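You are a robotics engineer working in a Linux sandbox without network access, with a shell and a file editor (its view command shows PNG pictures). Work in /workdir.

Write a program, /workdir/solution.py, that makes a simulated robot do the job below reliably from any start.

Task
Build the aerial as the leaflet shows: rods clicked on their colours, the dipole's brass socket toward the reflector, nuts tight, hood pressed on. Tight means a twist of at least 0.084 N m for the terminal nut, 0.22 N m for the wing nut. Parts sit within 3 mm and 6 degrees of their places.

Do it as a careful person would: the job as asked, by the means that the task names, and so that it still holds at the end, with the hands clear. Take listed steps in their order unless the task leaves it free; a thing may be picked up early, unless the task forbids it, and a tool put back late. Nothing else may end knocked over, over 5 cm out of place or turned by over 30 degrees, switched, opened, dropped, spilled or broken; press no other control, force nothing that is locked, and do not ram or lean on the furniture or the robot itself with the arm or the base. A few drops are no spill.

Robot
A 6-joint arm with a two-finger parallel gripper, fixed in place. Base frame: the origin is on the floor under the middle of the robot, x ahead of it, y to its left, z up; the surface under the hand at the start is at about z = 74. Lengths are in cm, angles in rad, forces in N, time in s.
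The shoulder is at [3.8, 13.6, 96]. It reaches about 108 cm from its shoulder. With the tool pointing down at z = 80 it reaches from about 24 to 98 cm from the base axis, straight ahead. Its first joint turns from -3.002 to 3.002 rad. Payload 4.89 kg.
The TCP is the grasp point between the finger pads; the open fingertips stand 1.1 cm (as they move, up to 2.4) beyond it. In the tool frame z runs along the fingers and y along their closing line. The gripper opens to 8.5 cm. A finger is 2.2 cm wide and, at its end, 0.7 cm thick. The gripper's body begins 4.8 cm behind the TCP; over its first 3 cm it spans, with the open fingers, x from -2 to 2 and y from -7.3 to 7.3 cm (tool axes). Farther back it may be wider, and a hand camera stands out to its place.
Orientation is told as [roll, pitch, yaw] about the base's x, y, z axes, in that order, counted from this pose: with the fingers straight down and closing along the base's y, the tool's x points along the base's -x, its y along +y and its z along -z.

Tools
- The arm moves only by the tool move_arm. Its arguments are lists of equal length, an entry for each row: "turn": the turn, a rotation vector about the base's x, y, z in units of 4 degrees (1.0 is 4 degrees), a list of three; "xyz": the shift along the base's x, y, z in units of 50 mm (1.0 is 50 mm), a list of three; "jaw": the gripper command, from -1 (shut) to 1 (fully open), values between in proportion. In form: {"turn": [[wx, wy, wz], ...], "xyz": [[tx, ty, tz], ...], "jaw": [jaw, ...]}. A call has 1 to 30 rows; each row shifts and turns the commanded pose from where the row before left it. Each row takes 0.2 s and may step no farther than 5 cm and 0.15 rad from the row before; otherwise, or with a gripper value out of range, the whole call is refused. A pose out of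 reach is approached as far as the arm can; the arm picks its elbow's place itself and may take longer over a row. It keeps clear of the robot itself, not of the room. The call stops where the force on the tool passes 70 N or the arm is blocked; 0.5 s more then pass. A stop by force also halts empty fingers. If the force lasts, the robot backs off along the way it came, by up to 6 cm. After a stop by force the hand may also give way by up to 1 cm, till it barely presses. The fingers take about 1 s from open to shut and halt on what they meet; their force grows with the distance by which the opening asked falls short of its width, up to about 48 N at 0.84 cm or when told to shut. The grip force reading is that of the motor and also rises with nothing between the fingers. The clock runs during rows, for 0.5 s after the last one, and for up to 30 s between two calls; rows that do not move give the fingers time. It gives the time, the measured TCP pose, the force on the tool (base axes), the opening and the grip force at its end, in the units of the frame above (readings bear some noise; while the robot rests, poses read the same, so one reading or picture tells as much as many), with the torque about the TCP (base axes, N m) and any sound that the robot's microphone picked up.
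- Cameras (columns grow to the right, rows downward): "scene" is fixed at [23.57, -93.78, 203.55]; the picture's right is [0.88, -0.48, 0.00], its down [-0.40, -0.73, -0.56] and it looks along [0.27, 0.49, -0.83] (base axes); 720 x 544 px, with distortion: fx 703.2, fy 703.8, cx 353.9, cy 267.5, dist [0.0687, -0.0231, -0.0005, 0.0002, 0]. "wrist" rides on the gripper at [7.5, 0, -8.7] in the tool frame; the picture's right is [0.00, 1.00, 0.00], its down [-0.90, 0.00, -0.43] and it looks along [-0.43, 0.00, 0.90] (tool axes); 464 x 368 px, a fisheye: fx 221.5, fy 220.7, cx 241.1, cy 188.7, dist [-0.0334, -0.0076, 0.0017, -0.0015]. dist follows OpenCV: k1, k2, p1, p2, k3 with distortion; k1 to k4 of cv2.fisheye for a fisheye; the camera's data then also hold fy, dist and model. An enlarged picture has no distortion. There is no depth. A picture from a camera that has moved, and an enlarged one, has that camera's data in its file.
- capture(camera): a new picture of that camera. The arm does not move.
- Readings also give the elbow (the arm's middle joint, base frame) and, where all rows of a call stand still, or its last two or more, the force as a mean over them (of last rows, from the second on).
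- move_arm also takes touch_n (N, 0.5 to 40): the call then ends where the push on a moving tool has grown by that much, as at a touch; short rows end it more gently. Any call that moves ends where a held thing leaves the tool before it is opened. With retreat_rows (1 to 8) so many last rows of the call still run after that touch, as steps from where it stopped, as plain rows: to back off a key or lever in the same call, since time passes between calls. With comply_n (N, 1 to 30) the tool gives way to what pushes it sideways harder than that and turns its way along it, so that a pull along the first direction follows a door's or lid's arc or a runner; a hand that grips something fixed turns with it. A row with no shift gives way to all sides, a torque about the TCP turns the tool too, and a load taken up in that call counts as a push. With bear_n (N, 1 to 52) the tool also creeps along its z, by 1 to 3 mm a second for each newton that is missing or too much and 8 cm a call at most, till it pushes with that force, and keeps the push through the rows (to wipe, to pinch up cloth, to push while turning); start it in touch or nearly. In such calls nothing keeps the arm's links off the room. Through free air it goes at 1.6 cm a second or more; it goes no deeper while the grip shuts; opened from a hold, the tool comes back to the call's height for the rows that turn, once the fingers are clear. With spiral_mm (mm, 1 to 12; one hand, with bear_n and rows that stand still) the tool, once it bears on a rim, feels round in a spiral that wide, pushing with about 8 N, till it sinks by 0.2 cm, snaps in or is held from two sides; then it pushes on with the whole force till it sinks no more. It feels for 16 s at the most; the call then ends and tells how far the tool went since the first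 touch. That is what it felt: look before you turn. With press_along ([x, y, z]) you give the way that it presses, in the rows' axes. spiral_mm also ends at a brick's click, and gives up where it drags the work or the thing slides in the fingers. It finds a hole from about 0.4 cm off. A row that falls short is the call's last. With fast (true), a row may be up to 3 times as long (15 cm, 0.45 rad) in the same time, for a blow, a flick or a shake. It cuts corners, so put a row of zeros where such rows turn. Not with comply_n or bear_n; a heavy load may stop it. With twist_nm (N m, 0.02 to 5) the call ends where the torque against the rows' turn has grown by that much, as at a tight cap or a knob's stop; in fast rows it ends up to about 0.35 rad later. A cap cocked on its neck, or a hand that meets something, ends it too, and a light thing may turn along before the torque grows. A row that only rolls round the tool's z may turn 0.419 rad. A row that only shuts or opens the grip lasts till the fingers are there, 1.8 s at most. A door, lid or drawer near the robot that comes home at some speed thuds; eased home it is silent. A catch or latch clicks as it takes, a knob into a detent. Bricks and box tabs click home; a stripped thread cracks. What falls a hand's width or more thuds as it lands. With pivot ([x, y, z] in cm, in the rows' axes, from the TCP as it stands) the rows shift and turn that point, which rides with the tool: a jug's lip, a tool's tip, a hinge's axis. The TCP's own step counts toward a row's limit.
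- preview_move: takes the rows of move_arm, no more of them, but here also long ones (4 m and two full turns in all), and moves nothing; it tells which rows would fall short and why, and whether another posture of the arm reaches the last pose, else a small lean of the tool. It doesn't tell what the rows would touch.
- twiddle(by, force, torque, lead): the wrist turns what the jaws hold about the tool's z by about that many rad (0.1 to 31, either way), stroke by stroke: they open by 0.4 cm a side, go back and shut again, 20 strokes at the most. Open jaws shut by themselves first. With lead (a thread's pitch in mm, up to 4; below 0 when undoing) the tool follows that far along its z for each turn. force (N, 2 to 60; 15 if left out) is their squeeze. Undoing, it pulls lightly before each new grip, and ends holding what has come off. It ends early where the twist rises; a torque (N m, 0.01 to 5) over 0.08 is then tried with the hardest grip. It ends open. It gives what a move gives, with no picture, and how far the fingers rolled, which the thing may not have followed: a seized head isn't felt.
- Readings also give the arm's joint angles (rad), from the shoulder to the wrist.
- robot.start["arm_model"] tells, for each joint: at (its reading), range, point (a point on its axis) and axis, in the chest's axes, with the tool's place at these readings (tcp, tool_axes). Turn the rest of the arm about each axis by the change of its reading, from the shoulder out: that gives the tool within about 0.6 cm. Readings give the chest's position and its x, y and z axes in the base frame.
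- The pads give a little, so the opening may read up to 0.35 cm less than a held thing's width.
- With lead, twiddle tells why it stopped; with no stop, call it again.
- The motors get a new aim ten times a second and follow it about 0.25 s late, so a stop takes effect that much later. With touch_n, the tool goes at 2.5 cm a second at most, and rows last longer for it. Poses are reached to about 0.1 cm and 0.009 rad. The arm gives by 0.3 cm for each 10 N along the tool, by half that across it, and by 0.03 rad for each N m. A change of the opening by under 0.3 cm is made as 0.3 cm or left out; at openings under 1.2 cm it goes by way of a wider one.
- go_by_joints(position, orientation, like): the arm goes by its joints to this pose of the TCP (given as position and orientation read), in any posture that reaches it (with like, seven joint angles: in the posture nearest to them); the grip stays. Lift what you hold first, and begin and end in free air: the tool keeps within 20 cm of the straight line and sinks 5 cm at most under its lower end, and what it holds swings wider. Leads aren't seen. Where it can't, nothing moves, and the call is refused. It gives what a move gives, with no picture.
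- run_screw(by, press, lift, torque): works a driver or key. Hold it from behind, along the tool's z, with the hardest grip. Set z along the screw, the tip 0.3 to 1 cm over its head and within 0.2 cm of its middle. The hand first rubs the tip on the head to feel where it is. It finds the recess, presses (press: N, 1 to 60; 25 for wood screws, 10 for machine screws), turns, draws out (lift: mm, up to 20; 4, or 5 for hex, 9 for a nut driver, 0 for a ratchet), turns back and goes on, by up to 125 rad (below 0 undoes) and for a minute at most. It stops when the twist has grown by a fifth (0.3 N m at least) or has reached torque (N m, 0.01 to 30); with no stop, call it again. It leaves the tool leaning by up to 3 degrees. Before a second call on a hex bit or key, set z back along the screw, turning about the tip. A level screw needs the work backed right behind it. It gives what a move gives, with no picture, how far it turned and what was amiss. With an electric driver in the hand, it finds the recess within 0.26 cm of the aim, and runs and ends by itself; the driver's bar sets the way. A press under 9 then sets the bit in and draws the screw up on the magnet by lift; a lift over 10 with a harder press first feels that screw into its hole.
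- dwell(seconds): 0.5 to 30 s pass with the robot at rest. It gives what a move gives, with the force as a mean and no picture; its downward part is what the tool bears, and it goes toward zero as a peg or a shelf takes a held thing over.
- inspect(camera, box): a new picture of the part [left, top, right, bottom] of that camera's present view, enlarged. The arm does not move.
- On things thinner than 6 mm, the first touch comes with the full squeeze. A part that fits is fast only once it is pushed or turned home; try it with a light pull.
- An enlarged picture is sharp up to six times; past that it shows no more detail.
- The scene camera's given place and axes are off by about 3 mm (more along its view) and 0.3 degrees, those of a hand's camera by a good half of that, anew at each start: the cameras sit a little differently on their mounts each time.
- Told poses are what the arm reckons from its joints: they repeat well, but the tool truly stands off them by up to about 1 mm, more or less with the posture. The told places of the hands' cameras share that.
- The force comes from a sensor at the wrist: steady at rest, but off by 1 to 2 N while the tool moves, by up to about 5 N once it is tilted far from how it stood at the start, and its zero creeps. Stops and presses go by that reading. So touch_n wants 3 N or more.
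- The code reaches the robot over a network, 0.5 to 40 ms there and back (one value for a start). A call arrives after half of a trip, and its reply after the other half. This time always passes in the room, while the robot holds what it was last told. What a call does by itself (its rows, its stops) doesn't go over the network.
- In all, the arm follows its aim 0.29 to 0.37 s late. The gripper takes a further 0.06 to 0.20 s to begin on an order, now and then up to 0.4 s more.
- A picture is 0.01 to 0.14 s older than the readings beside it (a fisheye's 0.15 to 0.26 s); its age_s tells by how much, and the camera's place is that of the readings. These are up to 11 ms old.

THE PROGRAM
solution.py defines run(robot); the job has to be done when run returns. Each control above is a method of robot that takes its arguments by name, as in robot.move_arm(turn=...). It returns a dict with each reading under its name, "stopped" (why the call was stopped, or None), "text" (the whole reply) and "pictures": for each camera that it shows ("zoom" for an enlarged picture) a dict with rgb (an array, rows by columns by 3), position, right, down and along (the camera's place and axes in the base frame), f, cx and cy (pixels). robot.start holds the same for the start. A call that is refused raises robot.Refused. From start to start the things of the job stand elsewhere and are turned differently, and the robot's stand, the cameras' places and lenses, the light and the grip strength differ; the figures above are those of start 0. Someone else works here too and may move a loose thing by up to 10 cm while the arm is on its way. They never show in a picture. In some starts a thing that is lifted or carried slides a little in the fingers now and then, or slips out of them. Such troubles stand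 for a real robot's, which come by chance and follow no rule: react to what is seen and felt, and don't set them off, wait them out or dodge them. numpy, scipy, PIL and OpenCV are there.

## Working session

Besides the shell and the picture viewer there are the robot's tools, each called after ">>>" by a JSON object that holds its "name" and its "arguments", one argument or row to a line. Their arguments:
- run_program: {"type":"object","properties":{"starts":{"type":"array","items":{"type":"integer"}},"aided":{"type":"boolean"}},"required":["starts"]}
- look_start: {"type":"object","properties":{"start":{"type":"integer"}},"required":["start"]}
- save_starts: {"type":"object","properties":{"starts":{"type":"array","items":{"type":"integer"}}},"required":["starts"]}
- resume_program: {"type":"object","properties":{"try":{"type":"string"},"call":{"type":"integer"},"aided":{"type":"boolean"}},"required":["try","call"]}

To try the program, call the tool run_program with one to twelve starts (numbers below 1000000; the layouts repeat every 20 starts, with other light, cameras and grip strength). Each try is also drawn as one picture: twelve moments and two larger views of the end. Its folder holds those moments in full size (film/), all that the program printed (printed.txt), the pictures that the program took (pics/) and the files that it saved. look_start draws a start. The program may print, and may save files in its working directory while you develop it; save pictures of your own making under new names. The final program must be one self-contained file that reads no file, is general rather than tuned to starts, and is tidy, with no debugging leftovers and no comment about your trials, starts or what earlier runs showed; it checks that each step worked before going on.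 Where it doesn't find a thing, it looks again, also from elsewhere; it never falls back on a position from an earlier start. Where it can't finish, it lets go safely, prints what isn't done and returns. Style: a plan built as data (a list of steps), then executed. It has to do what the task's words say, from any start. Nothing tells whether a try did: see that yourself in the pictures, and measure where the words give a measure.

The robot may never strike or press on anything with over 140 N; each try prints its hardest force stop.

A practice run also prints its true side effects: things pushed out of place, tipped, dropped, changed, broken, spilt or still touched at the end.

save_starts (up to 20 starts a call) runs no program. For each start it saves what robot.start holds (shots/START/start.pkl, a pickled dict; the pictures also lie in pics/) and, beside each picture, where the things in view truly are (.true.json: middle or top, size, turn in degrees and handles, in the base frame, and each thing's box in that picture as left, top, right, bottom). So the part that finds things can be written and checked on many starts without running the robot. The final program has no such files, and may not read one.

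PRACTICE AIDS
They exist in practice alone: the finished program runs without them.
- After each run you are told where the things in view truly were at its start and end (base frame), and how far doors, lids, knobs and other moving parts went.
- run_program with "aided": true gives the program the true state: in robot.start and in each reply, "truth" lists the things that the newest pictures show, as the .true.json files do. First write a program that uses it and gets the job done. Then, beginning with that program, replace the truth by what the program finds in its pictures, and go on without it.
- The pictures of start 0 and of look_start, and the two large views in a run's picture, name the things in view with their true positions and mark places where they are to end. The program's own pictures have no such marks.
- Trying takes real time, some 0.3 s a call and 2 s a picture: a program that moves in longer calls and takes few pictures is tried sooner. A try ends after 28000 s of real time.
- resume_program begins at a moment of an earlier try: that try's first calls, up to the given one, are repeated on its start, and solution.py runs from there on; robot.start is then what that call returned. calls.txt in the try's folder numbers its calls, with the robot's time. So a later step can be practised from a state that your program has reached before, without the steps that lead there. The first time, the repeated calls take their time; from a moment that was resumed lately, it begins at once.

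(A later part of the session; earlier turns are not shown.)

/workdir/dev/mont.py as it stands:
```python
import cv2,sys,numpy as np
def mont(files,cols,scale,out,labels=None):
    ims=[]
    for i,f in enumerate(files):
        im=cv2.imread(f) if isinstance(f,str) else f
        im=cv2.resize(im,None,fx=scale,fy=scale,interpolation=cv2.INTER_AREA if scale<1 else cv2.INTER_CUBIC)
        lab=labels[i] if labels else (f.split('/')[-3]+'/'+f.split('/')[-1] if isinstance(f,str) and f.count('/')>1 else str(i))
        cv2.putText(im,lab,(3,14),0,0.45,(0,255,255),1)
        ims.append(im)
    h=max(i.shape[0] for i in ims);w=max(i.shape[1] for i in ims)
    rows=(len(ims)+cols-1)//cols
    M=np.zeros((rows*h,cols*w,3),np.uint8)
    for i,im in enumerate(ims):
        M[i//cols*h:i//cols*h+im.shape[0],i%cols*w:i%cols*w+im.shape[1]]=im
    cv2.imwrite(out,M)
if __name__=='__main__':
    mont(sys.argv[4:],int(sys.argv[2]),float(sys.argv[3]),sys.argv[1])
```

View /workdir/tmp/m1.png

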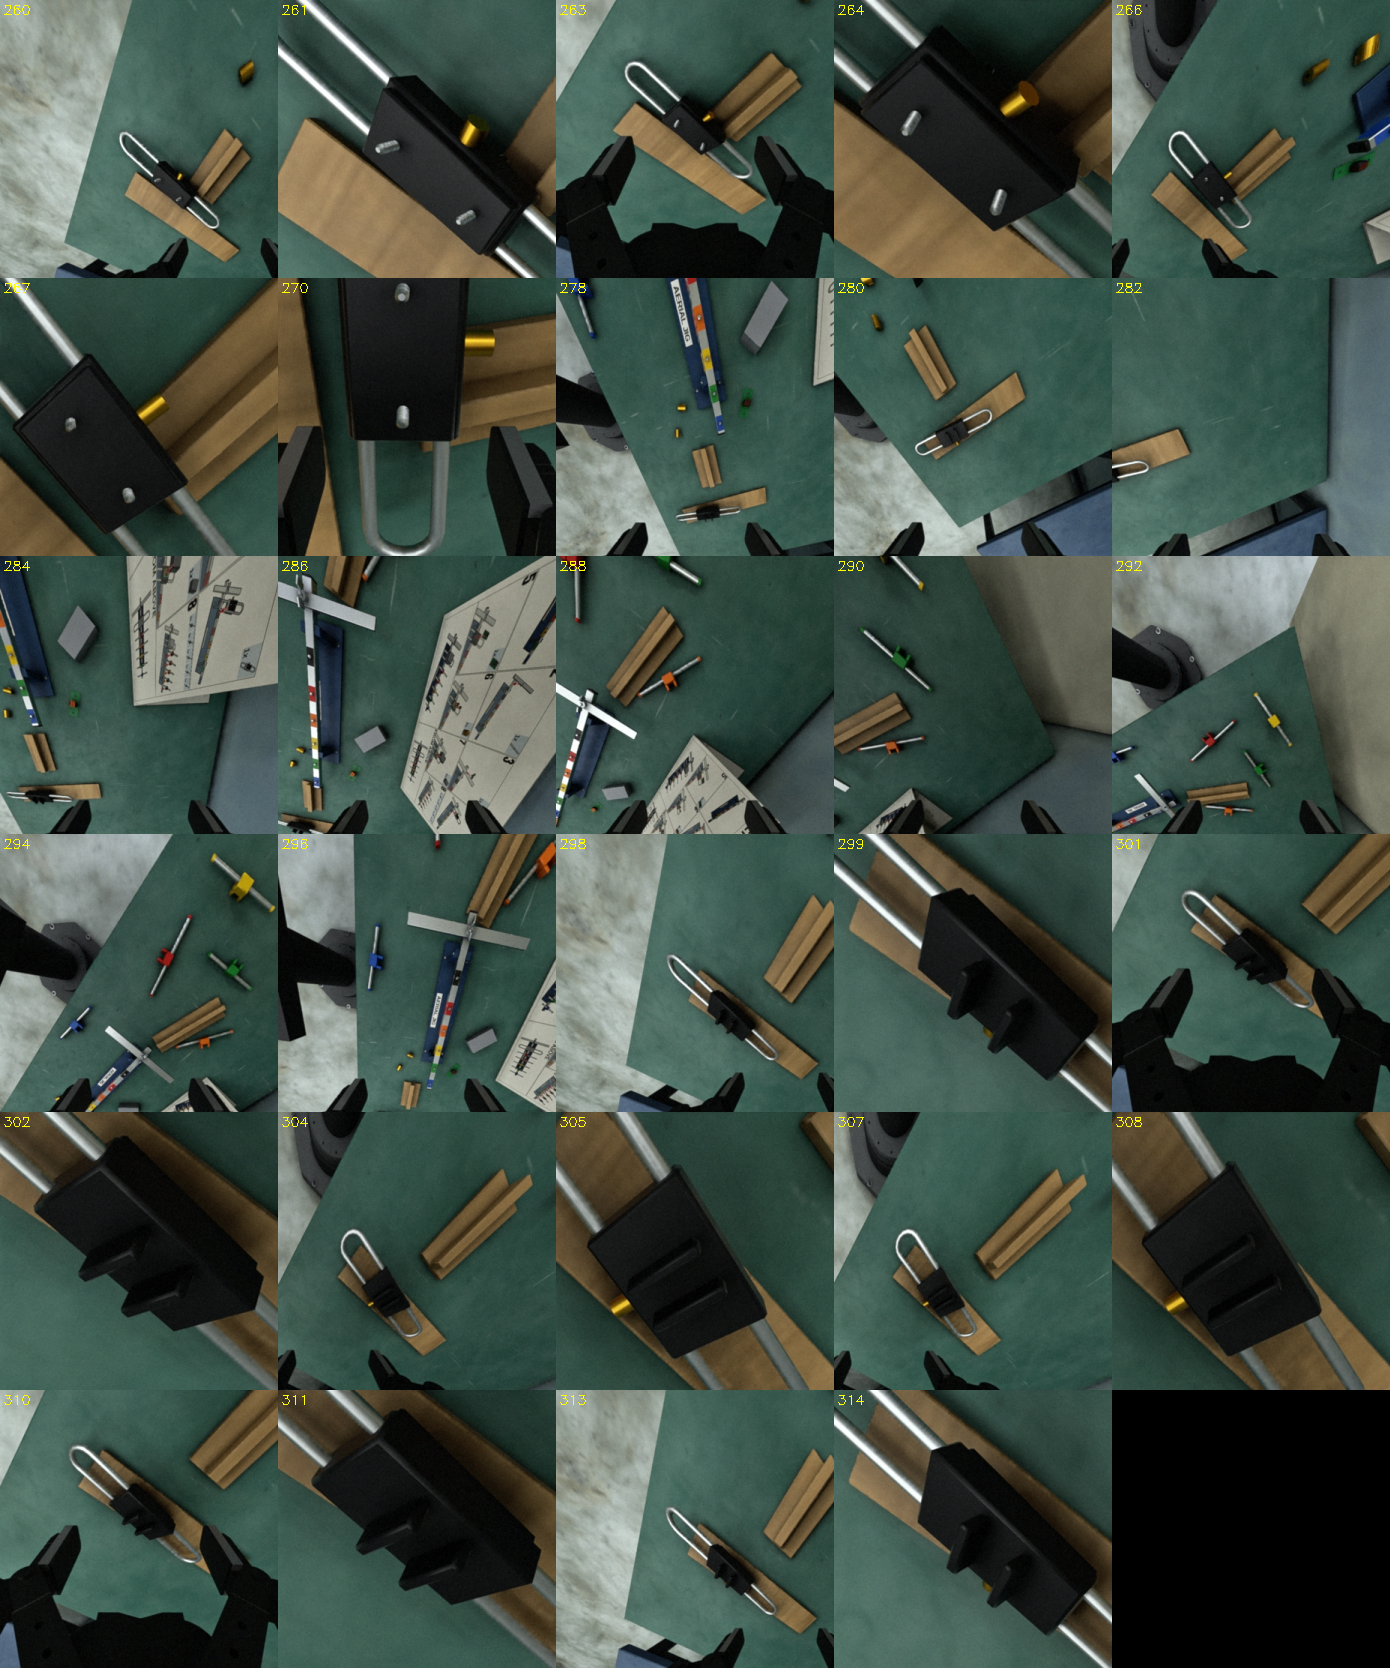

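```bash
cd /workdir && cat src/65_planning.py
```

```text
# ---------------------------------------------------------------- grips and moves

Pinch = namedtuple("Pinch", "frame half cost skew", defaults=[0.0])
Grips = namedtuple("Grips", "tool width cost")
Move = namedtuple("Move", "hold width way_in way_out target rough", defaults=[False])

PAD = 1.1
SPARE = 1.0
DROP = 0.15
LEAST_TIPS = {"nut": 0.72}
SWEEPS = 6000


def flat_pinch(axis, xs, ys, zs, cost=0.0):
    """A block of a thing that the pads may squeeze along an axis."""
    spans, axes = np.array([xs, ys, zs], float), rot(swing_onto(Y, axis))
    return [Pinch(pose(spans.mean(1), axes), np.abs((spans[:, 1] - spans[:, 0]) / 2 @ axes), cost)]


def tube_pinches(x, z, ys, ways, cost):
    """Ways to squeeze a tube that runs along y, on either side of the thing's middle."""
    return [Pinch(pose((x, s * np.mean(ys), z), rot(angle * Y) @ rot(np.pi / 2 * Z)), np.array([np.ptp(ys) / 2, 0.3, 0.05]), cost)
            for s in both(1) for angle in np.arange(ways) * np.pi / ways]


def pinches_of(kind):
    if kind.endswith("rod"):
        return (flat_pinch(X, both(1.0), both(1.1), (0.1, 1.65)) + flat_pinch(Y, both(0.85), both(1.26), (-1.05, 1.65))
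                + flat_pinch(Z, both(0.85), both(1.1), (-1.2, 1.8), 0.3) + tube_pinches(0, 1.2, (1.5, 6.2), 2, 0.8))
    return {
        "reflector": flat_pinch(X, both(0.9), both(11.8), (0.05, 0.75)) + flat_pinch(Z, both(0.85), both(11.8), (0, 0.8), 0.3)
        + flat_pinch(Y, both(0.8), both(1.26), (-1.1, -0.1), 0.3),
        "wing nut": flat_pinch(Y, both(0.2), both(0.69), (0.05, 0.75)) + flat_pinch(X, both(1.85), both(0.18), (1.2, 1.3), 0.3)
        + [flat_pinch(Z, both(0.05), both(0.15), (0, 1.66), 0.5)[0]._replace(skew=0.7)],
        "dipole": flat_pinch(X, both(2.1), both(3.5), (0.1, 1.45)) + flat_pinch(Y, both(1.9), both(3.7), (0.1, 1.45), 0.4)
        + [p for ys in ((-9, -4), (4, 9)) for p in flat_pinch(X, both(1.8), ys, (0.85, 0.95), 0.3)]
        + [p for x in both(1.5) for p in tube_pinches(x, 0.9, (4, 9), 6, 0.8)],
        "balun": flat_pinch(X, both(0.9), both(0.45), (0.3, 1.1)) + flat_pinch(Y, both(0.7), both(0.65), (0.3, 1.1))
        + flat_pinch(X, both(1.2), both(2.8), (0, 0.16), 1.0) + flat_pinch(Y, both(1.1), both(2.9), (0, 0.16), 1.0),
        "nut": flat_pinch(Y, both(0.15), both(0.66), (0.05, 1.65)) + flat_pinch(Z, both(0.45), both(0.45), (0, 1.7), 0.6),
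        "hood": flat_pinch(X, both(2.1), both(3.6), (0.9, 2.8)) + flat_pinch(Y, both(2.0), both(3.7), (0.9, 2.8), 0.3)
        + flat_pinch(Z, both(2.0), both(3.6), (0, 2.9), 0.8),
    }[kind]


def pinch_grips(shape, pinch):
    """Grips on a pinch from all round its axis. Dear are those that cover little of it, leave no margin or lie off the middle."""
    width = 2 * pinch.half[1]
    patch = np.array([(x, 0, z) for x in spread(pinch.half[0], 0.2 if pinch.half[0] > 0.3 else 0.1) for z in spread(pinch.half[2], 0.1)])
    body = carry(inv(pinch.frame), np.concatenate([shape.outline, shape.skin[:, :3]]))
    beside = body[np.abs(np.abs(body[:, 1]) - width / 2 - 1.0) < 0.92]
    tools, covers, costs = [], [], []
    for axes in rot(np.radians(np.arange(0, 360, 5.0))[:, None] * Y):
        (x, _, z), (bx, _, bz) = (patch @ axes).T, (beside @ axes).T
        skew_x, _, skew_z = np.abs(pinch.skew * axes[0])
        sides = np.linspace(-1, 1, 11 if pinch.cost > 0.7 else 31) * (x.max() + 0.9)
        ends = z.min() + skew_z + np.arange(0.2, min(np.ptp(z) + 0.9, 3), 0.2 if x.max() > 2 else 0.1)
        side, end = np.array(list(itertools.product(sides, ends))).T[..., None]
        inside = np.minimum(PAD - skew_x - np.abs(x - side), end - skew_z - z)
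        depth, covered = inside.max(-1), np.clip(inside / 0.45, 0, 1)
        leeway = np.maximum(np.abs(bx - side) - PAD, bz - end).min(-1, initial=1)
        free = (leeway > 0.2) & (depth > 0.19)
        middles = carry(pinch.frame, covered @ patch / np.maximum(covered.sum(-1, keepdims=True), 1e-6))[free]
        tools.append((pinch.frame @ pose(np.c_[side, 0 * side, end - fingertip(width)] @ axes.T, axes))[free])
        covers.append(covered.sum(-1)[free])
        risk = sum(0.1 / (np.minimum(margin[free], 0.6) - 0.12) - 0.2 for margin in (depth, leeway))
        costs.append(0.08 * np.linalg.norm(middles - shape.middle, axis=-1) + risk)
    tools, covers, costs = map(np.concatenate, (tools, covers, costs))
    shares = np.minimum(covers / np.minimum(covers.max(), 110), 1)
    keep = shares > 0.025
    tools = np.concatenate([tools[keep], tools[keep] @ pose(axes=rot(np.pi * Z))])
    return Grips(tools, np.full(len(tools), width), np.tile(pinch.cost + costs[keep] - 0.6 * np.log(shares[keep]), 2))


@functools.cache
def grips_of(kind):
    """All grips on a kind of thing, with the tool's pose in the thing's frame."""
    return Grips(*map(np.concatenate, zip(*(pinch_grips(SHAPES[kind], pinch) for pinch in pinches_of(kind)))))


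def rough_grips(thing):
    """Tool poses that shut on a small thing or an end of it from any side, leaving it to turn as it will; and these grips."""
    body = carry(thing.pose, thing.shape.outline) - thing.middle()
    choices = itertools.product(spread(np.pi, np.pi / 12), spread(1.25, 0.12), spread(thing.shape.radius, 0.25), (0.2, 0.45))
    yaw, lean, side, lift = np.array(list(choices)).T
    axes = rot(yaw[:, None] * Z) @ TOOL_DOWN @ rot(lean[:, None] * Y)
    depths = (body[:, 2].min() + lift + PAD * np.abs(axes[:, 2, 0]) - side * axes[:, 2, 0]) / axes[:, 2, 2]
    x, y, z = np.moveaxis(body @ axes, -1, 0)
    inside = np.minimum(PAD - np.abs(x - side[:, None]), np.minimum(depths[:, None] - z, z + 3 - depths[:, None]))
    low, high = y.min(1, where=inside > -0.2, initial=9), y.max(1, where=inside > -0.2, initial=-9)
    widths = np.ceil(4 * (high - low)) / 4
    tools = pose(thing.middle(), axes) @ pose(np.c_[side, (high + low) / 2, depths - fingertip(1.0)])
    costs = 0.7 * np.abs(side) + 0.1 * widths + 0.4 * np.maximum(-depths, 0) + 4 * tightness(inside.max(1) - 0.3, 0.1) + lean_cost(tools)
    keep = np.isfinite(costs)
    keep[keep] = headroom(tools[keep], widths[keep]) > 0
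    return tools[keep], Grips(inv(thing.pose) @ tools[keep], widths[keep], costs[keep])


def twins(kind, T):
    """The poses in which a thing is the same as in T."""
    count = {"nut": 12, "dipole": 1}.get(kind, 2)
    return T @ pose(axes=rot(np.arange(count)[:, None] * 2 * np.pi / count * Z))


def spare(width):
    """The opening with which the fingers go round a thing of this width."""
    return min(width + SPARE, FULL_OPENING)


def tightness(gaps, least):
    """A cost that grows as a gap shrinks, and has no bound below the least."""
    return np.where(gaps < least, np.inf, 0.12 / np.maximum(gaps, least))


def by_width(widths, function):
    """Gathers function(which, width) over the sets of grips that have the same width."""
    result = np.zeros(len(widths))
    for width in np.unique(widths):
        result[widths == width] = function(widths == width, width)
    return result


def headroom(tools, widths):
    """How far hands stay above the bench, open or shut."""
    def lowest_ball(which, width):
        balls = np.concatenate([hand_balls(width), hand_balls(spare(width))])
        balls = balls[ConvexHull(balls[:, :3] * (1 + 0.05 * balls[:, 3:])).vertices]
        return (tools[which, 2, :3] @ balls[:, :3].T - balls[:, 3]).min(-1) + tools[which, 2, 3] - BENCH_Z
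    return by_width(widths, lowest_ball)


def lean_cost(tools):
    upright = -tools[:, 2, 2]
    return np.where(upright > 0.35, 0.4 * (1 - upright) + 3 * np.maximum(0.6 - upright, 0), np.inf)


def bench_cost(T, grips):
    """The cost of the hand's lean and of its nearness to the bench, for each grip on a thing in a pose."""
    costs = lean_cost(T[:3, :3] @ grips.tool[:, :3, :3])
    some = np.isfinite(costs)
    costs[some] += 0.3 * tightness(headroom(T @ grips.tool[some], grips.width[some]) + 0.1, 0.08)
    return costs


@functools.cache
def landings_of(kind):
    """The axes with which a thing may be let go on the bench. The wing nut and the reflector may be left to tip into a rest."""
    tipping = {"wing nut": np.outer([0, 0.5, -0.5, 1.9, -1.9, 2.09, -2.09, np.pi], X),
               "reflector": np.outer([0, 0.48, -0.48, np.pi / 2, -np.pi / 2, np.pi], Y)}
    return rot(tipping[kind]) if kind in tipping else rests_of(kind)


def landing_cost(kind, landing, grips):
    return bench_cost(laid(SHAPES[kind], np.zeros(3), landings_of(kind)[landing], DROP), grips)


@functools.cache
def righting_grips(kind, landing):
    """The best grips that right a thing after a landing, on the bench or in its seat: one for each side that the camera may be on."""
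    grips, rest = grips_of(kind), max(rests_of(kind), key=lambda axes: axes[2] @ landings_of(kind)[landing][2])
    lying, ups = laid(SHAPES[kind], np.zeros(3), rest), landings_of(kind)[:, 2, 2]
    onward = [landing_cost(kind, i, grips) for i in np.flatnonzero(ups > min(ups[landing] + 0.45, 0.8))]
    costs = grips.cost + bench_cost(lying, grips) + np.min(onward + [1.5 + lean_cost(grips.tool)], 0)
    sides = (lying[:3, :3] @ grips.tool[:, :3, 0].T)[::2].sum(0) > 0
    best = [np.flatnonzero(sides == side)[costs[sides == side].argmin()] for side in (False, True)]
    return [(grips.tool[i], grips.width[i], costs[i]) for i in best if np.isfinite(costs[i])]


class Planner:
    """Chooses how to grip a thing, how to get it out, and where to put it down if it can't go straight to its seat."""

    def __init__(self, room):
        self.room, self.misses, self.dead_ends = room, [], []
        self.dice = np.random.default_rng(2)

    def reach_cost(self, tools):
        """The cost of the arm's posture at each tool pose and a little above it."""
        angles, slack, _ = self.room.linkage.solve(tools)
        slack = np.minimum(slack, self.room.linkage.solve(shifted(tools, 5 * Z))[1])
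        costs = 0.02 * angles[:, 5] ** 2 + 0.3 * (1 - np.sin(angles[:, 4])) + 4 * np.maximum(0.3 - slack, 0)
        return np.where(slack > 0.17, costs, np.inf)

    def pick_cost(self, tools):
        """The cost of the arm's posture, and more where a grip has failed before."""
        return self.reach_cost(tools) + sum(0.8 * (stride(tools, T) < 5) for T in self.misses)

    def room_cost(self, tools, widths, thing):
        """The cost of the gaps that open hands and the arm keep at these tool poses."""
        skip = (thing,)
        gaps = by_width(widths, lambda which, width: np.minimum(
            self.room.hand_gap(tools[which], spare(width), skip, bench=False),
            self.room.hand_gap(tools[which], width, skip, bench=False)))
        return tightness(gaps, 0.13) + tightness(self.room.arm_gap(tools) - 1.0, 0.2)

    def shortlist(self, costs, count):
        """The cheapest entries and a sample of the dearer ones."""
        finite = np.flatnonzero(np.isfinite(costs))
        return finite[np.argsort(costs[finite] - 0.25 * self.dice.gumbel(size=len(finite)))[:count]]

    def reachable(self, thing):
        """The grips that the arm can bring to a thing without touching the bench, with the thing's pose for each."""
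        grips = grips_of(thing.kind)
        poses = twins(thing.kind, thing.pose)[:6 if thing.kind == "nut" else 1]
        costs = np.array([grips.cost + bench_cost(T, grips) for T in poses])
        which, index = np.nonzero(np.isfinite(costs))
        tools = poses[which] @ grips.tool[index]
        return tools, Grips(grips.tool[index], grips.width[index], costs[which, index] + self.pick_cost(tools))

    def ways_out(self, thing, count=700):
        """Lists of poses that get a thing clear, so that it can rise freely after the last; short ones come first."""
        T, dice, found = thing.pose, self.dice, []
        ways = [[shifted(T, 3 * unit(Z + d))] for d in [0 * Z, *0.6 * ring(1, 9, 12)]]
        if gap(T, self.room.seat_of(thing))[0] < 1:
            return ways[:1]
        for length in np.linspace(1, 20 ** 0.5, count) ** 2:
            lifted = shifted(T, dice.uniform(0.55, 1.8) * Z)
            direction = rot(dice.choice([0, np.pi, *dice.uniform(-np.pi, np.pi, 4)]) * Z) @ unit(T[:3, 1] * [1, 1, 0])
            yaw = dice.choice([0, dice.uniform(-1, 1)]) * min(length / 5, 0.9)
            ways.append([lifted, shifted(turned(lifted, yaw * Z, thing.middle()), length * direction)])
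        for way in ways:
            poses = self.along(T, way, 10)
            gaps = self.room.clearance(carry(poses, thing.shape.outline), 0.0, (thing,))
            if (gaps >= np.clip(0.15 * stride(poses, T) - 0.3, min(gaps[0], 0) - 0.1, 0.4)).all():
                found.append(way)
            if len(found) >= 14:
                break
        return found

    @staticmethod
    def along(start, way, rise):
        """Closely spaced poses from a start along a way, and straight up from its end."""
        stops = [start, *way, shifted(way[-1], rise * Z)]
        return np.concatenate([start[None]] + [line(a, b, 0.7, 0.06) for a, b in zip(stops, stops[1:])])

    def clear_way(self, tool, opening, ways, skip):
        """The first of these lists of tool poses that the hand can follow and rise from; None if none."""
        for way in ways:
            tools = self.along(tool, way, 3)
            gaps = np.minimum(self.room.hand_gap(tools, opening, skip), self.room.arm_gap(tools) - 0.8)
            least, aloft = np.clip(gaps[0] - 0.3, 0.02, 0.25), shifted(way[-1], np.arange(4, 11)[:, None] * Z)
            if gaps[1:].min() >= least and self.room.hand_gap(aloft, opening, skip).min() >= least:
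                return way
        return None

    def way_in(self, tool, width):
        """Where the open hand starts from to get to a grip, or goes to when it leaves it."""
        ways = [[shifted(tool, length * unit(share * Z - (1 - share) * tool[:3, 2]))]
                for length in (3.5, 7, 12) for share in (0, 0.5, 1)]
        return self.clear_way(tool, spare(width), ways, ())

    def complete(self, thing, tools, grips, target_for, limit=np.inf):
        """The cheapest of these grips for which there are ways in and out and a target."""
        some = self.shortlist(np.where(grips.cost < limit, grips.cost, np.inf), 1500)
        if not len(some):
            return None
        costs = grips.cost[some] + self.room_cost(tools[some], grips.width[some], thing)
        costs[costs > limit] = np.inf
        ranked = [i for i in np.r_[np.argsort(costs)[:8], self.shortlist(costs, 50)] if np.isfinite(costs[i])]
        ways = self.ways_out(thing) if ranked else []
        for i in some[ranked] if ways else []:
            load, width = Load(thing, inv(grips.tool[i])), grips.width[i]
            way_in = self.way_in(tools[i], width)
            carried = (way @ inv(thing.pose) @ tools[i] for way in ways)
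            way_out = None if way_in is None else self.clear_way(tools[i], width, carried, (thing,))
            target = None if way_out is None else target_for(load, width, way_out[-1])
            if target is not None:
                return Move(load.hold, width, [way_in[0], tools[i]], list(way_out), target)
        return None

    def to_seat(self, thing, seat, lenient):
        """A move that takes a thing to its seat, in an upright hand near its middle unless lenient; None if there is none."""
        tools, grips = self.reachable(thing)
        offsets, turned_on = np.hypot(*grips.tool[:, :2, 3].T), thing.kind.endswith("nut")
        plain = (grips.tool[:, 2, 2] < -0.9999) & (offsets < (0.25 if turned_on else 3.0))
        costs = np.where(plain, 0, 1.5 + lean_cost(grips.tool) if lenient and not turned_on else np.inf)
        grips = grips._replace(cost=grips.cost + costs + offsets * (4 if turned_on else 0.15))
        suited = grips.tool[:, 2, 3] - fingertip(grips.width) > LEAST_TIPS.get(thing.kind, -9)
        keep = self.shortlist(np.where(suited, grips.cost, np.inf), 60 if thing.kind == "nut" else 400)
        tools, grips = tools[keep], Grips(*(column[keep] for column in grips))
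        if not len(keep):
            return None
        seats = twins(thing.kind, seat)
        costs = np.array([self.reach_cost(T @ grips.tool) + self.room_cost(T @ grips.tool, grips.width, thing) for T in seats])

        def best_seat(load, width, start):
            i = np.abs(grips.tool - inv(load.hold)).sum((1, 2)).argmin()
            T = seats[costs[:, i].argmin()]
            return T if self.room.route(start, shifted(T @ grips.tool[i], 3 * Z), width, load) is not None else None
        return self.complete(thing, tools, grips._replace(cost=grips.cost + costs.min(0)), best_seat)

    def to_bench(self, thing, limit=np.inf):
        """A move that puts a thing on a bare spot, as nearly upright as a grip within the limit of cost allows; else None."""
        tools, grips = self.reachable(thing)
        self.dead_ends.append((thing, thing.pose))
        ups = landings_of(thing.kind)[:, 2, 2]
        all_costs = np.array([grips.cost + landing_cost(thing.kind, i, grips) for i in range(len(ups))])
        for landing in np.argsort(all_costs.min(1, initial=9) - 2 * ups - 20 * np.digitize(ups, (-0.8, 0.8))):
            costs = all_costs[landing]
            spots = functools.cache(lambda: self.spots(thing, landing))
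            move = self.complete(thing, tools, grips._replace(cost=costs), lambda *held: self.best_spot(*spots(), *held), limit)
            if move is not None:
                return move
        return self.to_bench(thing) if limit < np.inf else None

    def anyhow(self, thing):
        """A move that gets a thing out in a rough grip; None if there is none."""
        tools, grips = rough_grips(thing)
        costs = grips.cost + self.pick_cost(tools) + self.room_cost(tools, 0.3 * grips.width, thing)
        move = self.complete(thing, tools, grips._replace(cost=costs), lambda *held: thing.pose)
        return move and move._replace(rough=True)

    def spot_for(self, load, tool, width):
        """A bare spot for what the hand holds, with the landing that is nearest to how it hangs; None if there is none."""
        load.thing.pose = tool @ load.hold
        landing = np.argmax(landings_of(load.thing.kind)[:, 2] @ load.thing.pose[2, :3])
        return self.best_spot(*self.spots(load.thing, landing), load, width, tool)

    def spots(self, thing, landing):
        """Poses on the bench for a landing, and their costs: cheap is what is roomy, near by, new and handy for the next grip."""
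        room, base, shape = self.room, self.room.linkage.base, thing.shape
        places = carry(room.bench.pose, [(x, y, 0) for x in spread(BENCH_HALF[0], 3) for y in spread(BENCH_HALF[1], 3)])
        radii = np.linalg.norm((places - base)[:, :2], axis=1)
        places = places[(radii > 34) & (radii < 90) & (room.inland(places) > 7)]
        axes = rot(spread(np.pi, np.pi / 6)[:, None] * Z) @ landings_of(thing.kind)[landing]
        poses = laid(shape, np.repeat(places, len(axes), 0), np.tile(axes, (len(places), 1, 1)))
        marks = carry(poses, shape.middle + np.linspace(-1, 1, 9)[:, None] * shape.high[1] * Y).reshape(-1, 3)
        free = np.min([t.distance(marks, 12) for t in room.others(thing)] + [room.off_site(marks), room.inland(marks)], 0)
        free = free.reshape(-1, 9).min(-1) - np.linalg.norm((shape.high - shape.low)[::2]) / 2
        middles = at(poses, shape.middle)
        costs = 20 * tightness(free, 0.7) + 0.012 * np.linalg.norm(middles - thing.middle(), axis=1)
        costs += np.square((np.linalg.norm((middles - base)[:, :2], axis=1) - 56) / 35)
        for earlier in [twins(thing.kind, T) for which, T in self.dead_ends if which is thing]:
            costs += 4 * (stride(poses, earlier[:, None]).min(0) < 16)
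        some = self.shortlist(costs, 700)
        poses, costs = poses[some], costs[some]
        onward = [cost + self.reach_cost(poses @ tool) + 6 * self.room_cost(poses @ tool, np.full(len(some), width), thing)
                  for tool, width, cost in righting_grips(thing.kind, landing) if len(some)]
        return poses, costs + (np.minimum(np.min(onward, 0), 9) if onward else 0)

    def best_spot(self, poses, costs, load, width, start):
        tools = poses @ inv(load.hold)
        costs = costs + self.reach_cost(tools)
        some = self.shortlist(costs, 150)
        if not len(some):
            return None
        costs = costs[some] + 6 * self.room_cost(tools[some], np.full(len(some), width), load.thing)
        for i in some[np.argsort(costs)[:min(np.isfinite(costs).sum(), 4)]]:
            if self.room.route(start, shifted(tools[i], 2 * Z), width, load) is not None:
                return poses[i]
        return None

    def to_open(self, thing):
        """Tool poses between which the shut fingers, set on top of a thing, drag it into the open; None if there are none."""
        room, skip = self.room, (thing,)
        skin = carry(thing.pose, thing.shape.skin[:, :3])
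        top = skin[skin[:, 2] > skin[:, 2].max() - 0.05].mean(0)
        starts = pose(top + fingertip(0) * Z, rot(spread(np.pi, np.pi / 6)[:, None] * Z) @ TOOL_DOWN)
        steps, outline = 3 * ring(1, 9, 24), carry(thing.pose, thing.shape.outline)
        gaps = room.clearance(outline + np.linspace(0, steps, 7)[..., None, :], 0.0, skip, bench=False)
        gains = np.where((gaps.min(0) > gaps[0] - 0.1) & (room.inland(top + steps) > 5), gaps[-1] - gaps[0], 0)
        for step in steps[np.argsort(-gains)[:np.sum(gains > 0.5)]]:
            paths = shifted(starts, np.linspace(0 * step, step, 4)[:, None])
            costs = self.reach_cost(starts) + tightness(room.hand_gap(paths, 0, skip).min(0), 0.15) + tightness(room.arm_gap(starts), 1.2)
            if np.isfinite(costs.min()):
                return paths[[0, -1], costs.argmin()]
        return None

    def by_the_end(self, rod):
        """A move that takes a rod as near to one of its ends as may be; None if there is none."""
        tools, grips = self.reachable(rod)
        costs = grips.cost + 3 * lean_cost(tools) - 0.5 * np.abs(at(grips.tool, 1.5 * Z)[:, 1])
        return self.complete(rod, tools, grips._replace(cost=costs), lambda *held: rod.pose)

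    def sweep(self, thing, rod, move):
        """Three poses of a rod taken by a move, in which its far end slips behind a thing and sweeps it into the open; or None."""
        room, shape, skip, load, width = self.room, rod.shape, (thing, rod), Load(rod, move.hold), move.width
        along = load.hold[:3, 1] * np.sign(load.hold[:3, 1] @ load.hold[:3, 3])
        across = unit(np.cross(Z, along))
        tip = pose(at(load.hold, 1.2 * Z) + shape.high[1] * along, np.c_[across, along, np.cross(across, along)])
        outline = carry(thing.pose, thing.shape.outline)
        foot = np.r_[thing.middle()[:2], outline[:, 2].min()]
        ranges = np.array([both(np.pi), (0, 0.3), both(0.5), (3, 12), (0.3, 2.5), (0.55, 1.2)])
        yaw, pitch, roll, length, overlap, height = self.dice.uniform(*ranges.T, (SWEEPS, 6)).T[..., None]
        axes = rot(yaw * Z) @ rot(-pitch * X)
        ways = axes[..., 0] * self.dice.choice(both(1), (SWEEPS, 1))
        behind = foot + ways * ((ways @ (outline - foot).T).min(-1, keepdims=True) - 0.7)
        tools = pose(behind + overlap * axes[..., 1] + height * Z, axes @ rot(roll * Y)) @ inv(tip)
        above = foot + length * ways + BOOM_TOP * Z
        free = np.min([t.distance(above, 6) for t in room.others(*skip)] + [room.inland(above) - 8], 0)

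        def roomy(path):
            return (room.clearance(carry(path @ load.hold, shape.outline), 0.0, skip).min() > 0.15
                    and np.minimum(room.hand_gap(path, width, skip), room.arm_gap(path)).min() > 0.4)

        for i in self.shortlist(np.where(free > 1, (height - 0.8 * overlap + 0.1 * length)[:, 0] - free, np.inf), SWEEPS):
            gaps = room.clearance(outline + np.linspace(0, length[i], 13)[:, None] * ways[i], 0.0, skip, bench=False)
            stops = shifted(tools[i], [length[i] * ways[i], 0 * Z, -9 * axes[i, :, 1]])
            if (gaps.min() > min(gaps[0], 0) - 0.1 and roomy(stops) and roomy(self.along(stops[0], stops[1:], 8))
                    and room.route(move.way_out[-1], shifted(stops[-1], Z), width, load) is not None):
                return stops[::-1] @ load.hold
        return None

    def in_the_way(self, thing):
        """A loose part whose removal would let a thing be moved; None if there is none."""
        near = [t for t in self.room.others(thing) if not t.built and t.kind not in FLAT]
        outline = carry(thing.pose, thing.shape.outline)
        near = sorted((t for t in near if t.distance(outline, 9).min() < 8), key=lambda t: t.distance(outline, 9).min())[:3]
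        for group in [[t] for t in near] + [near] * (len(near) > 1):
            rest = copy.copy(self.room)
            rest.things = {name: t for name, t in self.room.things.items() if t not in group}
            if Planner(rest).to_bench(thing) is not None:
                return group[0]
        return None
```

```bash
cd /workdir && cat dev/harness.py dev/full.py dev/t64.py dev/t86.py && sed -n 1,200p dev/lib.py
```

```text
# ======================= development harness (not part of the solution)
import pickle,base64,zlib,time,traceback
def f2(x,n=2): return '['+' '.join('%.*f'%(n,v) for v in np.ravel(x))+']'
def lean(T): return np.degrees(np.arccos(np.clip(-T[2,2],-1,1)))
def tilt_of(T): return np.degrees(np.arccos(np.clip(T[2,2],-1,1)))
LOG=open('log.txt','w')
def log(*a): print('%4d'%ROBOT.n,*a,file=LOG,flush=True)
def say(*a): log(*a); print('%4d'%ROBOT.n,*a)
class Spy:
    def __init__(s,robot,n=0): s.r=robot; s.n=n; s.start=robot.start; s.Refused=robot.Refused; s.truth=[]; s.ops=s.op=[]
    def __getattr__(s,name):
        f=getattr(s.r,name)
        def call(**k):
            r=f(**k); s.n+=1; s.ops=(s.ops+[r.get('opening')])[-4:]; s.op=s.ops; s.truth=r.get('truth') or s.truth
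            o={a:b for a,b in k.items() if a not in('turn','xyz','jaw','camera','box')}
            t=r.get('text',''); extra=[l for l in t.split('\n') if any(w in l.lower() for w in('heard','sound','click','thud','crack','stopp','rolled','sank','sink','spiral','first touch','reach'))]
            if name!='inspect' and (o and o!={'touch_n':5} and 'twist_nm' not in o and name!='dwell' or r.get('stopped') or extra) and 'position' in r:
                log('   ',name,o,len(k.get('jaw',[])),'p',f2(r['position']),'F',f2(r['wrist_force'],1),'M',f2(r['moment']),'op',r['opening'],(r.get('stopped') or '').split(';')[0].replace('the force on the tool changed by as much as was asked','touch'),' | '.join(e for e in extra if not e.startswith('stopped'))[:400])
            return r
        return call
def trace(cls,name,show):
    f=getattr(cls,name)
    def g(s,*a,**k):
        pre=show(s,*a) if show else None
        r=f(s,*a,**k)
        if pre: pre(r)
        return r
    setattr(cls,name,g)
def rel(A,B,axes=np.eye(3),c=(0,0,0)): return f2((at(A,c)-at(B,c))@axes)+f2(np.degrees(rotvec(A[:3,:3]@B[:3,:3].T))@axes,1)
NAMES={'reflector bar':'reflector','balun board':'balun','wing nut':'wing nut','folded dipole':'dipole','terminal nut':'nut','weather hood':'hood'}
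def vs(t,T):
    c=[x for x in ROBOT.truth if 'size' in x and (NAMES.get(x['name'])==t.kind or x['name']=='director rod' and t.kind.endswith('rod') and abs(x['size'][1]-ROD_LENGTHS[t.kind[:-4]])<.1)]
    if not c or T is None: return ''
    m=at(T,t.shape.middle); x=min(c,key=lambda x:np.linalg.norm(m-x['centre'])); return 'ERR %s tilt %d/%d'%(f2(m-x['centre']),round(tilt_of(T)),x['tilt'])
trace(Eyes,'study',lambda s,t,*a:lambda r:log('study',t.name,r,*(() if t.pose is None else (f2(t.middle(),1),'tilt %d lift %.2f'%(tilt_of(t.pose),lowest(t.shape,t.pose)),vs(t,t.pose)))))
trace(Eyes,'identify',lambda s,*a:lambda r:log('identify missing',[n for n,t in s.room.things.items() if t.pose is None]))
FITS=[]
_fit=fit_edges
def fit_edges(*a):
    r=_fit(*a); FITS[:]=FITS[-2:]+[r]; Eyes.last=(*FITS[0],*max(FITS[-2:],key=lambda f:f[1])); return r
trace(Eyes,'in_hand',lambda s,t,H:lambda r:log('  in_hand',t.name,'near',rel(s.last[0],s.arm.tool@H,s.arm.tool[:3,:3],t.shape.middle),'%.2f'%s.last[1],'far',rel(s.last[2],s.arm.tool@H,s.arm.tool[:3,:3],t.shape.middle),'%.2f'%s.last[3],vs(t,s.arm.tool@r)))
trace(Hands,'pick',lambda s,t,m:(log('pick',t.name,'w%.2f lean %d/%d'%(m.width,lean(m.way_in[1]),lean(m.target@inv(m.hold))),'hold',f2(at(m.hold,t.shape.middle)),'out',f2((m.way_out[-1]-m.way_in[1])[:3,3],1),'to',f2(m.target[:3,3],1),'tilt %d'%tilt_of(m.target)),lambda r:log('  gripped',s.arm.gripped))[1])
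SIDE=[]
trace(Arm,'note',lambda s,r:lambda _:SIDE.append(np.hypot(*s.force[:2])))
trace(Builder,'stroke',lambda s,n,c,b:(SIDE.clear(),lambda r:log('  stroke',n.name,f2(s.arm.tool[:3,3]-c),f2(s.arm.force,1),len(r)-3,f2(r[-6:]),'side',f2(SIDE[-9:],0)))[1])
trace(Builder,'bring',lambda s,p:lambda r:log('  brought',p.name,f2(s.offset(r))))
trace(Eyes,'still_there',lambda s,p:lambda r:r or log('  still_there',p.name,r))
EVENTS,SHOTS=[],[]
trace(Eyes,'view',lambda s,*a:lambda r:SHOTS.append((ROBOT.n,r.tool,r.opening)))
def record(name):
    def show(s,*a):
        e=dict(what=name,name=a[0].name if a and isinstance(a[0],Thing) else None,arg=a[1:],poses={n:t.pose for n,t in s.room.things.items()},built=[n for n,t in s.room.things.items() if t.built]); k=len(SHOTS)
        def post(r):
            e.update(shots=SHOTS[k:],result=r,after={n:t.pose for n,t in s.room.things.items()},truth=ROBOT.truth,C=s.correction,gains=s.gains,bench=s.room.bench.pose,tool=s.arm.tool); EVENTS.append(e)
            with open('events.pkl','ab') as f: pickle.dump(e,f)
        return post
    trace(Eyes,name,show)
for _n in ('study','in_hand','still_there','survey'): record(_n)
_init=Setback.__init__
Setback.__init__=lambda s,*a:(say('SETBACK',*a,'op',ROBOT.op),_init(s,*a))[1]
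def save(B,name):
    keep=B.arm.robot; B.arm.robot=B.eyes.robot=None
    th={n:dict(t.__dict__,shape=None) for n,t in B.things.items()}; a=dict(B.arm.__dict__,room=None,load=B.arm.load and (B.arm.load.thing.name,B.arm.load.hold),reply={k:v for k,v in B.arm.reply.items() if k!='pictures'})
    e=dict(B.eyes.__dict__,arm=None,room=None); e['lens']=dict(e['lens'],rgb=np.zeros(e['lens']['rgb'].shape,np.uint8))
    open('state_%s.txt'%name.replace(' ','_'),'wb').write(base64.b64encode(zlib.compress(pickle.dumps(dict(th=th,a=a,e=e,link=B.room.linkage.__dict__,bench=B.room.bench.pose,n=ROBOT.n,own={k:v for k,v in B.__dict__.items() if k not in('things','room','arm','eyes','planner','hands')})))))
    B.arm.robot=B.eyes.robot=keep
def restore(robot,blob):
    d=pickle.loads(zlib.decompress(base64.b64decode(blob))); B=Builder.__new__(Builder); robot.n=d['n']; B.__dict__.update(d['own'])
    B.things={n:Thing(n,t['kind']) for n,t in d['th'].items()}
    for n,t in d['th'].items(): B.things[n].__dict__.update({k:v for k,v in t.items() if k!='shape'})
    L=Linkage.__new__(Linkage); L.__dict__.update(d['link']); B.room=Room(L,B.things); B.room.bench.pose=d['bench']
    B.arm=Arm.__new__(Arm); B.arm.heard=''; B.arm.__dict__.update(d['a'],robot=robot,room=B.room); l=B.arm.load; B.arm.load=l and Load(B.things[l[0]],l[1])
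    B.eyes=Eyes.__new__(Eyes); B.eyes.__dict__.update(d['e'],robot=robot,arm=B.arm,room=B.room)
    B.planner=Planner(B.room); B.hands=Hands(B.arm,B.eyes,B.planner); return B
def run(robot):
    global ROBOT
    ROBOT=Spy(robot); B=restore(ROBOT,STATE) if STATE else Builder(ROBOT)
    script(B)
def retry(B,f,*a):
    for k in range(4):
        try: B.hands.free(); return f(*a)
        except Setback: pass
    raise RuntimeError('gave up')
def height(B,seat): return (B.arm.tool@B.arm.load.hold-seat)[:3,3]
def snap(B,p,r=3): B.eyes.view(p,r)
def script(B):
    t0=time.process_time()
    for i,(action,name) in enumerate(PLAN_OF_WORK):
        if i<getattr(B,'step',0): continue
        ok=attempt(ROBOT,B,action,name); B.step=i+1; save(B,'%02d'%i); log('=== done',ok,action.__name__,name,'t',B.arm.reply.get('t'),'cpu %d'%(time.process_time()-t0))
        if not ok: say('FAILED',action.__name__,name); return
    say('BUILT')
# what the planner does at recorded studies: t64.py run:call ...
exec(open('/workdir/dev/lib.py').read())
np.set_printoptions(precision=2,suppress=True,linewidth=200)
for a in sys.argv[1:]:
    run,n=a.split(':'); n=int(n); run='runs/'+run
    e=[e for e in events(run) if e['shots'] and e['shots'][0][0]<=n<=e['shots'][-1][0]+1][0]
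    E,TH,V=stage(e,'after'); room=E.room; room.linkage=state_room(run+'/state_00.txt').linkage; P=Planner(room); t=TH[e['name']]; t0=time.time()
    m=P.to_bench(t,FAIR_COST); h=m is None and P.in_the_way(t)
    print(a,t.name,'tilt %d'%tilt_of(t.pose),m and ('rough' if m.rough else 'exact',m.width,round(lean(m.way_in[1])),at(m.hold,t.shape.middle),'closing',m.hold[1,:3]),h and h.name,m is None and not h and P.to_open(t) is not None and 'drag','%.1fs'%(time.time()-t0),flush=True)
# offline replay of surveys and the studies after them: t86.py run calls...
exec(open('/workdir/dev/lib.py').read())
np.set_printoptions(precision=2,suppress=True)
class A:
    aim=np.eye(4)
    def spread(s): pass
    def travel(s,T): pass
run='runs/'+sys.argv[1]
for e in events(run):
    if e['what']=='survey':
        for seed in range(3):
            E,TH,V=stage(e,'poses'); E.dice=np.random.default_rng(seed); gone=[t for t in TH.values() if t.pose is None]; t0=time.time(); E.identify(V)
            print('survey',e['n'],[(t.name,None if t.pose is None else (t.middle(),np.array(E.search(t,V).quality(t.pose)))) for t in gone],'was',[None if e['after'][t.name] is None else at(e['after'][t.name],t.shape.middle) for t in gone],'%.1fs'%(time.time()-t0))
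    if e['what']=='study' and str(e['n']) in sys.argv[2:]:
        E,TH,V=stage(e,'poses'); t=TH[e['name']]; it=iter(V); E.arm=A(); E.viewpoints=lambda *a:np.array([np.eye(4)]*3); E.view=lambda *a:next(it)
        print('study',e['n'],t.name,E.study(t),None if t.pose is None else t.middle())
import os; os.environ["OMP_NUM_THREADS"]=os.environ["OPENBLAS_NUM_THREADS"]="1"
import glob,pickle,json,time,sys,os
sys.path.insert(0,'/workdir/dev')
exec(''.join(open(f).read()+'\n\n' for f in sorted(glob.glob('/workdir/src/*.py'))))
from mont import mont
import meas
def loadset(run):
    d=pickle.load(open(run+'/meta.pkl','rb')); F=sorted(glob.glob(run+'/pics/*zoom.png'),key=lambda f:int(os.path.basename(f).split('_')[0]))
    d['views']=[View(meas.load(f),m['tool'],m['opening']) for f,m in zip(F,d['meta'])]
    for v,m in zip(d['views'],d['meta']): v.tag=m['tag']
    px=np.concatenate([v.small.reshape(-1,3)[::7] for v in d['views'] if v.tag=='survey' or v.tag[0]=='wide']).astype(float)
    L=np.log(px+4); a=L[:,1]-L[:,0]; b=L[:,1]-L[:,2]; m=(a>.22)&(b>-.02)&(a+2*b>.4)&(a<.7)
    d['gains']=BENCH_GREEN/np.median(px[m],0)
    for v in d['views']: v.adjust(pose(),d['gains'])
    return d
def draw(v,things,scale=1,known=()):
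    im=cv2.resize(v.rgb[...,::-1].copy(),None,fx=scale,fy=scale,interpolation=cv2.INTER_CUBIC)
    im=(255*(im/255.)**.75).astype(np.uint8)
    for t in things:
        if t.pose is None: continue
        dep=v.expect([k for k in list(things)+list(known) if k is not t and k.pose is not None])[0].ravel()
        P,n,w=contour(t.shape,t.pose,v,dep)
        for p,ww in zip(v.project(P)[0],w): cv2.circle(im,tuple(int(x) for x in (p+.5)*scale-.5+.5),1 if scale>1 else 0,(255,0,255) if ww>.3 else (255,255,0),-1)
    return im
NAMES={'reflector bar':'reflector','balun board':'balun','wing nut':'wing nut','folded dipole':'dipole','terminal nut':'nut','weather hood':'hood','narrow board':'board','short batten':'short batten','long batten':'long batten','leaflet':'leaflet'}
def kind_of(t):
    if t['name']=='director rod': return {round(l,1):c+' rod' for c,l in ROD_LENGTHS.items()}[t['size'][1]]
    return NAMES.get(t['name'])
def tilt_of(T): return np.degrees(np.arccos(np.clip(T[2,2],-1,1)))
ORDER=['jig','leaflet','board','long batten','short batten','dipole']+[c+' rod' for c in ROD_LENGTHS]+['reflector','hood','balun','nut','nut','wing nut']
def surveyed(run,quiet=True):
    d=loadset(run); V=[v for v in d['views'] if v.tag=='survey']; n=int(run.split('start')[1])%20
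    B=Thing('bench'); B.pose=bench_in([pickle.load(open(f'/workdir/shots/{n}/start.pkl','rb'))['pictures']['scene']]+[v.picture for v in V])
    dice=np.random.default_rng(0); known=[B]
    allowed=lambda P:(BENCH_HALF-np.abs(carry(inv(B.pose),P)[...,:2])).min(-1)>0
    for k in ORDER:
        t0=time.time(); th=Thing(k); S=Search(th,V,known,dice); T=S.run(allowed)
        if T is None: print(k,'none'); continue
        th.pose=T; q=S.quality(T); known.append(th)
        tr=sorted([t for t in d['truth'] if kind_of(t)==k],key=lambda t:np.linalg.norm(t['centre']-th.middle())); th.truth=tr[0] if tr else None
        bad=tr and (np.linalg.norm(th.middle()-tr[0]['centre'])>.7+(k=='leaflet') or abs(tilt_of(T)-tr[0]['tilt'])>15)
        if bad or not quiet: print('%-13s q %.2f seen %.1f tilt %3.0f lift %.1f t %.1f'%(k,*q,tilt_of(T),lowest(th.shape,T),time.time()-t0),(th.middle()-tr[0]['centre']).round(1) if tr else th.middle().round(1),tr[0]['tilt'] if tr else '')
    d['known']=known; return d
def fitted(run):
    d=loadset(run); f=pickle.load(open(run+'/fit.pkl','rb')); d['known']=[]; d['C']=f['C']
    for k,T,tr in f['known']:
        th=Thing(k); th.pose=T; th.truth=tr; d['known'].append(th)
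    for v in d['views']: v.adjust(f['C'],d['gains'])
    return d
def asmeas(v): return dict(position=v.eye,right=v.camera[:3,0],down=v.camera[:3,1],along=v.camera[:3,2],f=v.f,cx=v.centre[0],cy=v.centre[1],bgr=v.rgb[...,::-1].copy())
def closeups(d,name,which='tight',k=0):
    i=[i for i,t in enumerate(d['parts']) if kind_of(t)==name][k]
    return [v for v in d['views'] if v.tag==(which,i)],d['parts'][i]
def load2(run):
    d=pickle.load(open(run+'/meta2.pkl','rb')); F=sorted(glob.glob(run+'/pics/*zoom.png'),key=lambda f:int(os.path.basename(f).split('_')[0]))
    d['views']=[View(meas.load(f),m['tool'],m['opening']) for f,m in zip(F,d['meta'])]
    for v,m in zip(d['views'],d['meta']): v.tag=m['tag']; v.adjust(d['C'],d['gains'])
    d['B']=Thing('bench'); d['B'].pose=d['bench']; d['things']={}
    for n,T in d['poses'].items():
        th=Thing(n,'nut' if n.startswith('nut') else n); th.pose=T; d['things'][n]=th
    return d
def truth_of(d,th,T=None):
    T=th.pose if T is None else T
    tr=[t for t in d['truth'] if kind_of(t)==th.kind]
    if not tr or T is None: return None
    return min(tr,key=lambda t:np.linalg.norm(t['centre']-at(T,th.shape.middle)))
def offline_eyes(d):
    room=Room(None,{n:Thing(n,'nut' if n.startswith('nut') else n) for n in d['poses']}); room.bench.pose=d['bench']
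    E=Eyes.__new__(Eyes); E.room=room; E.dice=np.random.default_rng(1); E.gains=d['gains']; E.correction=d['C']; return E
def offline_room(run):
    d=pickle.load(open(run+'/meta2.pkl','rb')); G=pickle.load(open(run+'/gt.pkl','rb'))
    st=pickle.load(open('/workdir/shots/%d/start.pkl'%(int(run.split('start')[1])%20),'rb'))
    N={'nut 1':'first nut','nut 2':'second nut'}
    room=Room(Linkage(st),{N.get(n,n):Thing(N.get(n,n),'nut' if n in N else n) for n in G}); room.bench.pose=d['bench']
    for n,T in G.items(): room.things[N.get(n,n)].pose=T
    return room
def lean(T): return np.degrees(np.arccos(-T[2,2].clip(-1,1)))
def state_room(path):
    import zlib,base64
    d=pickle.loads(zlib.decompress(base64.b64decode(open(path).read()))); T={n:Thing(n,t['kind']) for n,t in d['th'].items()}
    for n,t in d['th'].items(): T[n].__dict__.update({k:v for k,v in t.items() if k!='shape'})
    L=Linkage(pickle.load(open('/workdir/shots/0/start.pkl','rb'))); room=Room(L,T); room.bench.pose=d['bench']; return room
def zooms(run):
    F=sorted(glob.glob(run+'/pics/*zoom.png'),key=lambda f:int(f.split('/')[-1].split('_')[0]))
    return dict(zip([int(l.split()[0]) for l in open(run+'/calls.txt') if l.split()[-1]=='inspect'][-len(F):],F))
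def state_of(path):
    import zlib,base64
    return pickle.loads(zlib.decompress(base64.b64decode(open(path).read())))
def replay(run,state):
    """offline Eyes of a saved state, and a function that gives the views of a range of calls"""
    d=state_of(run+'/state_%s.txt'%state if '/' not in state else state); room=state_room(run+'/state_%s.txt'%state if '/' not in state else state)
    E=Eyes.__new__(Eyes); E.__dict__.update(d['e'],room=room); D=zooms(run)
    def views(a,b=None,opening=8.53):
        out=[]
        for n in D:
            if a<=n<=(b or a):
                p=meas.load(D[n]); v=View(p,camera_of(p)@inv(E.mount),opening); v.adjust(E.correction,E.gains); v.n=n; out.append(v)
        return out
    return E,room.things,views
def show(ims,cols=3,out='/workdir/tmp/m1.png'):
    while len(ims)%cols: ims=ims+[0*ims[0]]
    cv2.imwrite(out,np.vstack([np.hstack(ims[i:i+cols]) for i in range(0,len(ims),cols)]))
def events(run):
    out=[]
    with open(run+'/events.pkl','rb') as f:
        while True:
            try: out.append(pickle.load(f))
            except EOFError: break
    D=zooms(run)
    for e in out: e['files']=[D.get(n) for n,_,_ in e['shots']]; e['n']=e['shots'][0][0] if e['shots'] else -1; e['run']=run
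    return out
LINK=Linkage(pickle.load(open('/workdir/shots/0/start.pkl','rb')))
def stage(e,when='poses'):
    """offline eyes, things and views of a recorded event"""
    TH={n:Thing(n,'nut' if n in('first nut','second nut') else n) for n in e[when]}
    for n,t in TH.items(): t.pose=e[when][n]; t.built=n in e['built']
    room=Room(LINK,TH); room.bench.pose=e['bench']
    E=Eyes.__new__(Eyes); E.room=room; E.dice=np.random.default_rng(1); E.gains=e['gains']; E.correction=e['C']; V=[]
    for f,(n,tool,op) in zip(e['files'],e['shots']):
        v=View(meas.load(f),tool,op); v.adjust(e['C'],e['gains']); v.n=n; V.append(v)
    return E,TH,V
def true_of(e,t,T):
    c=[x for x in e['truth'] if 'size' in x and kind_of(x)==t.kind]
    return min(c,key=lambda x:np.linalg.norm(at(T,t.shape.middle)-x['centre'])) if c else None
```

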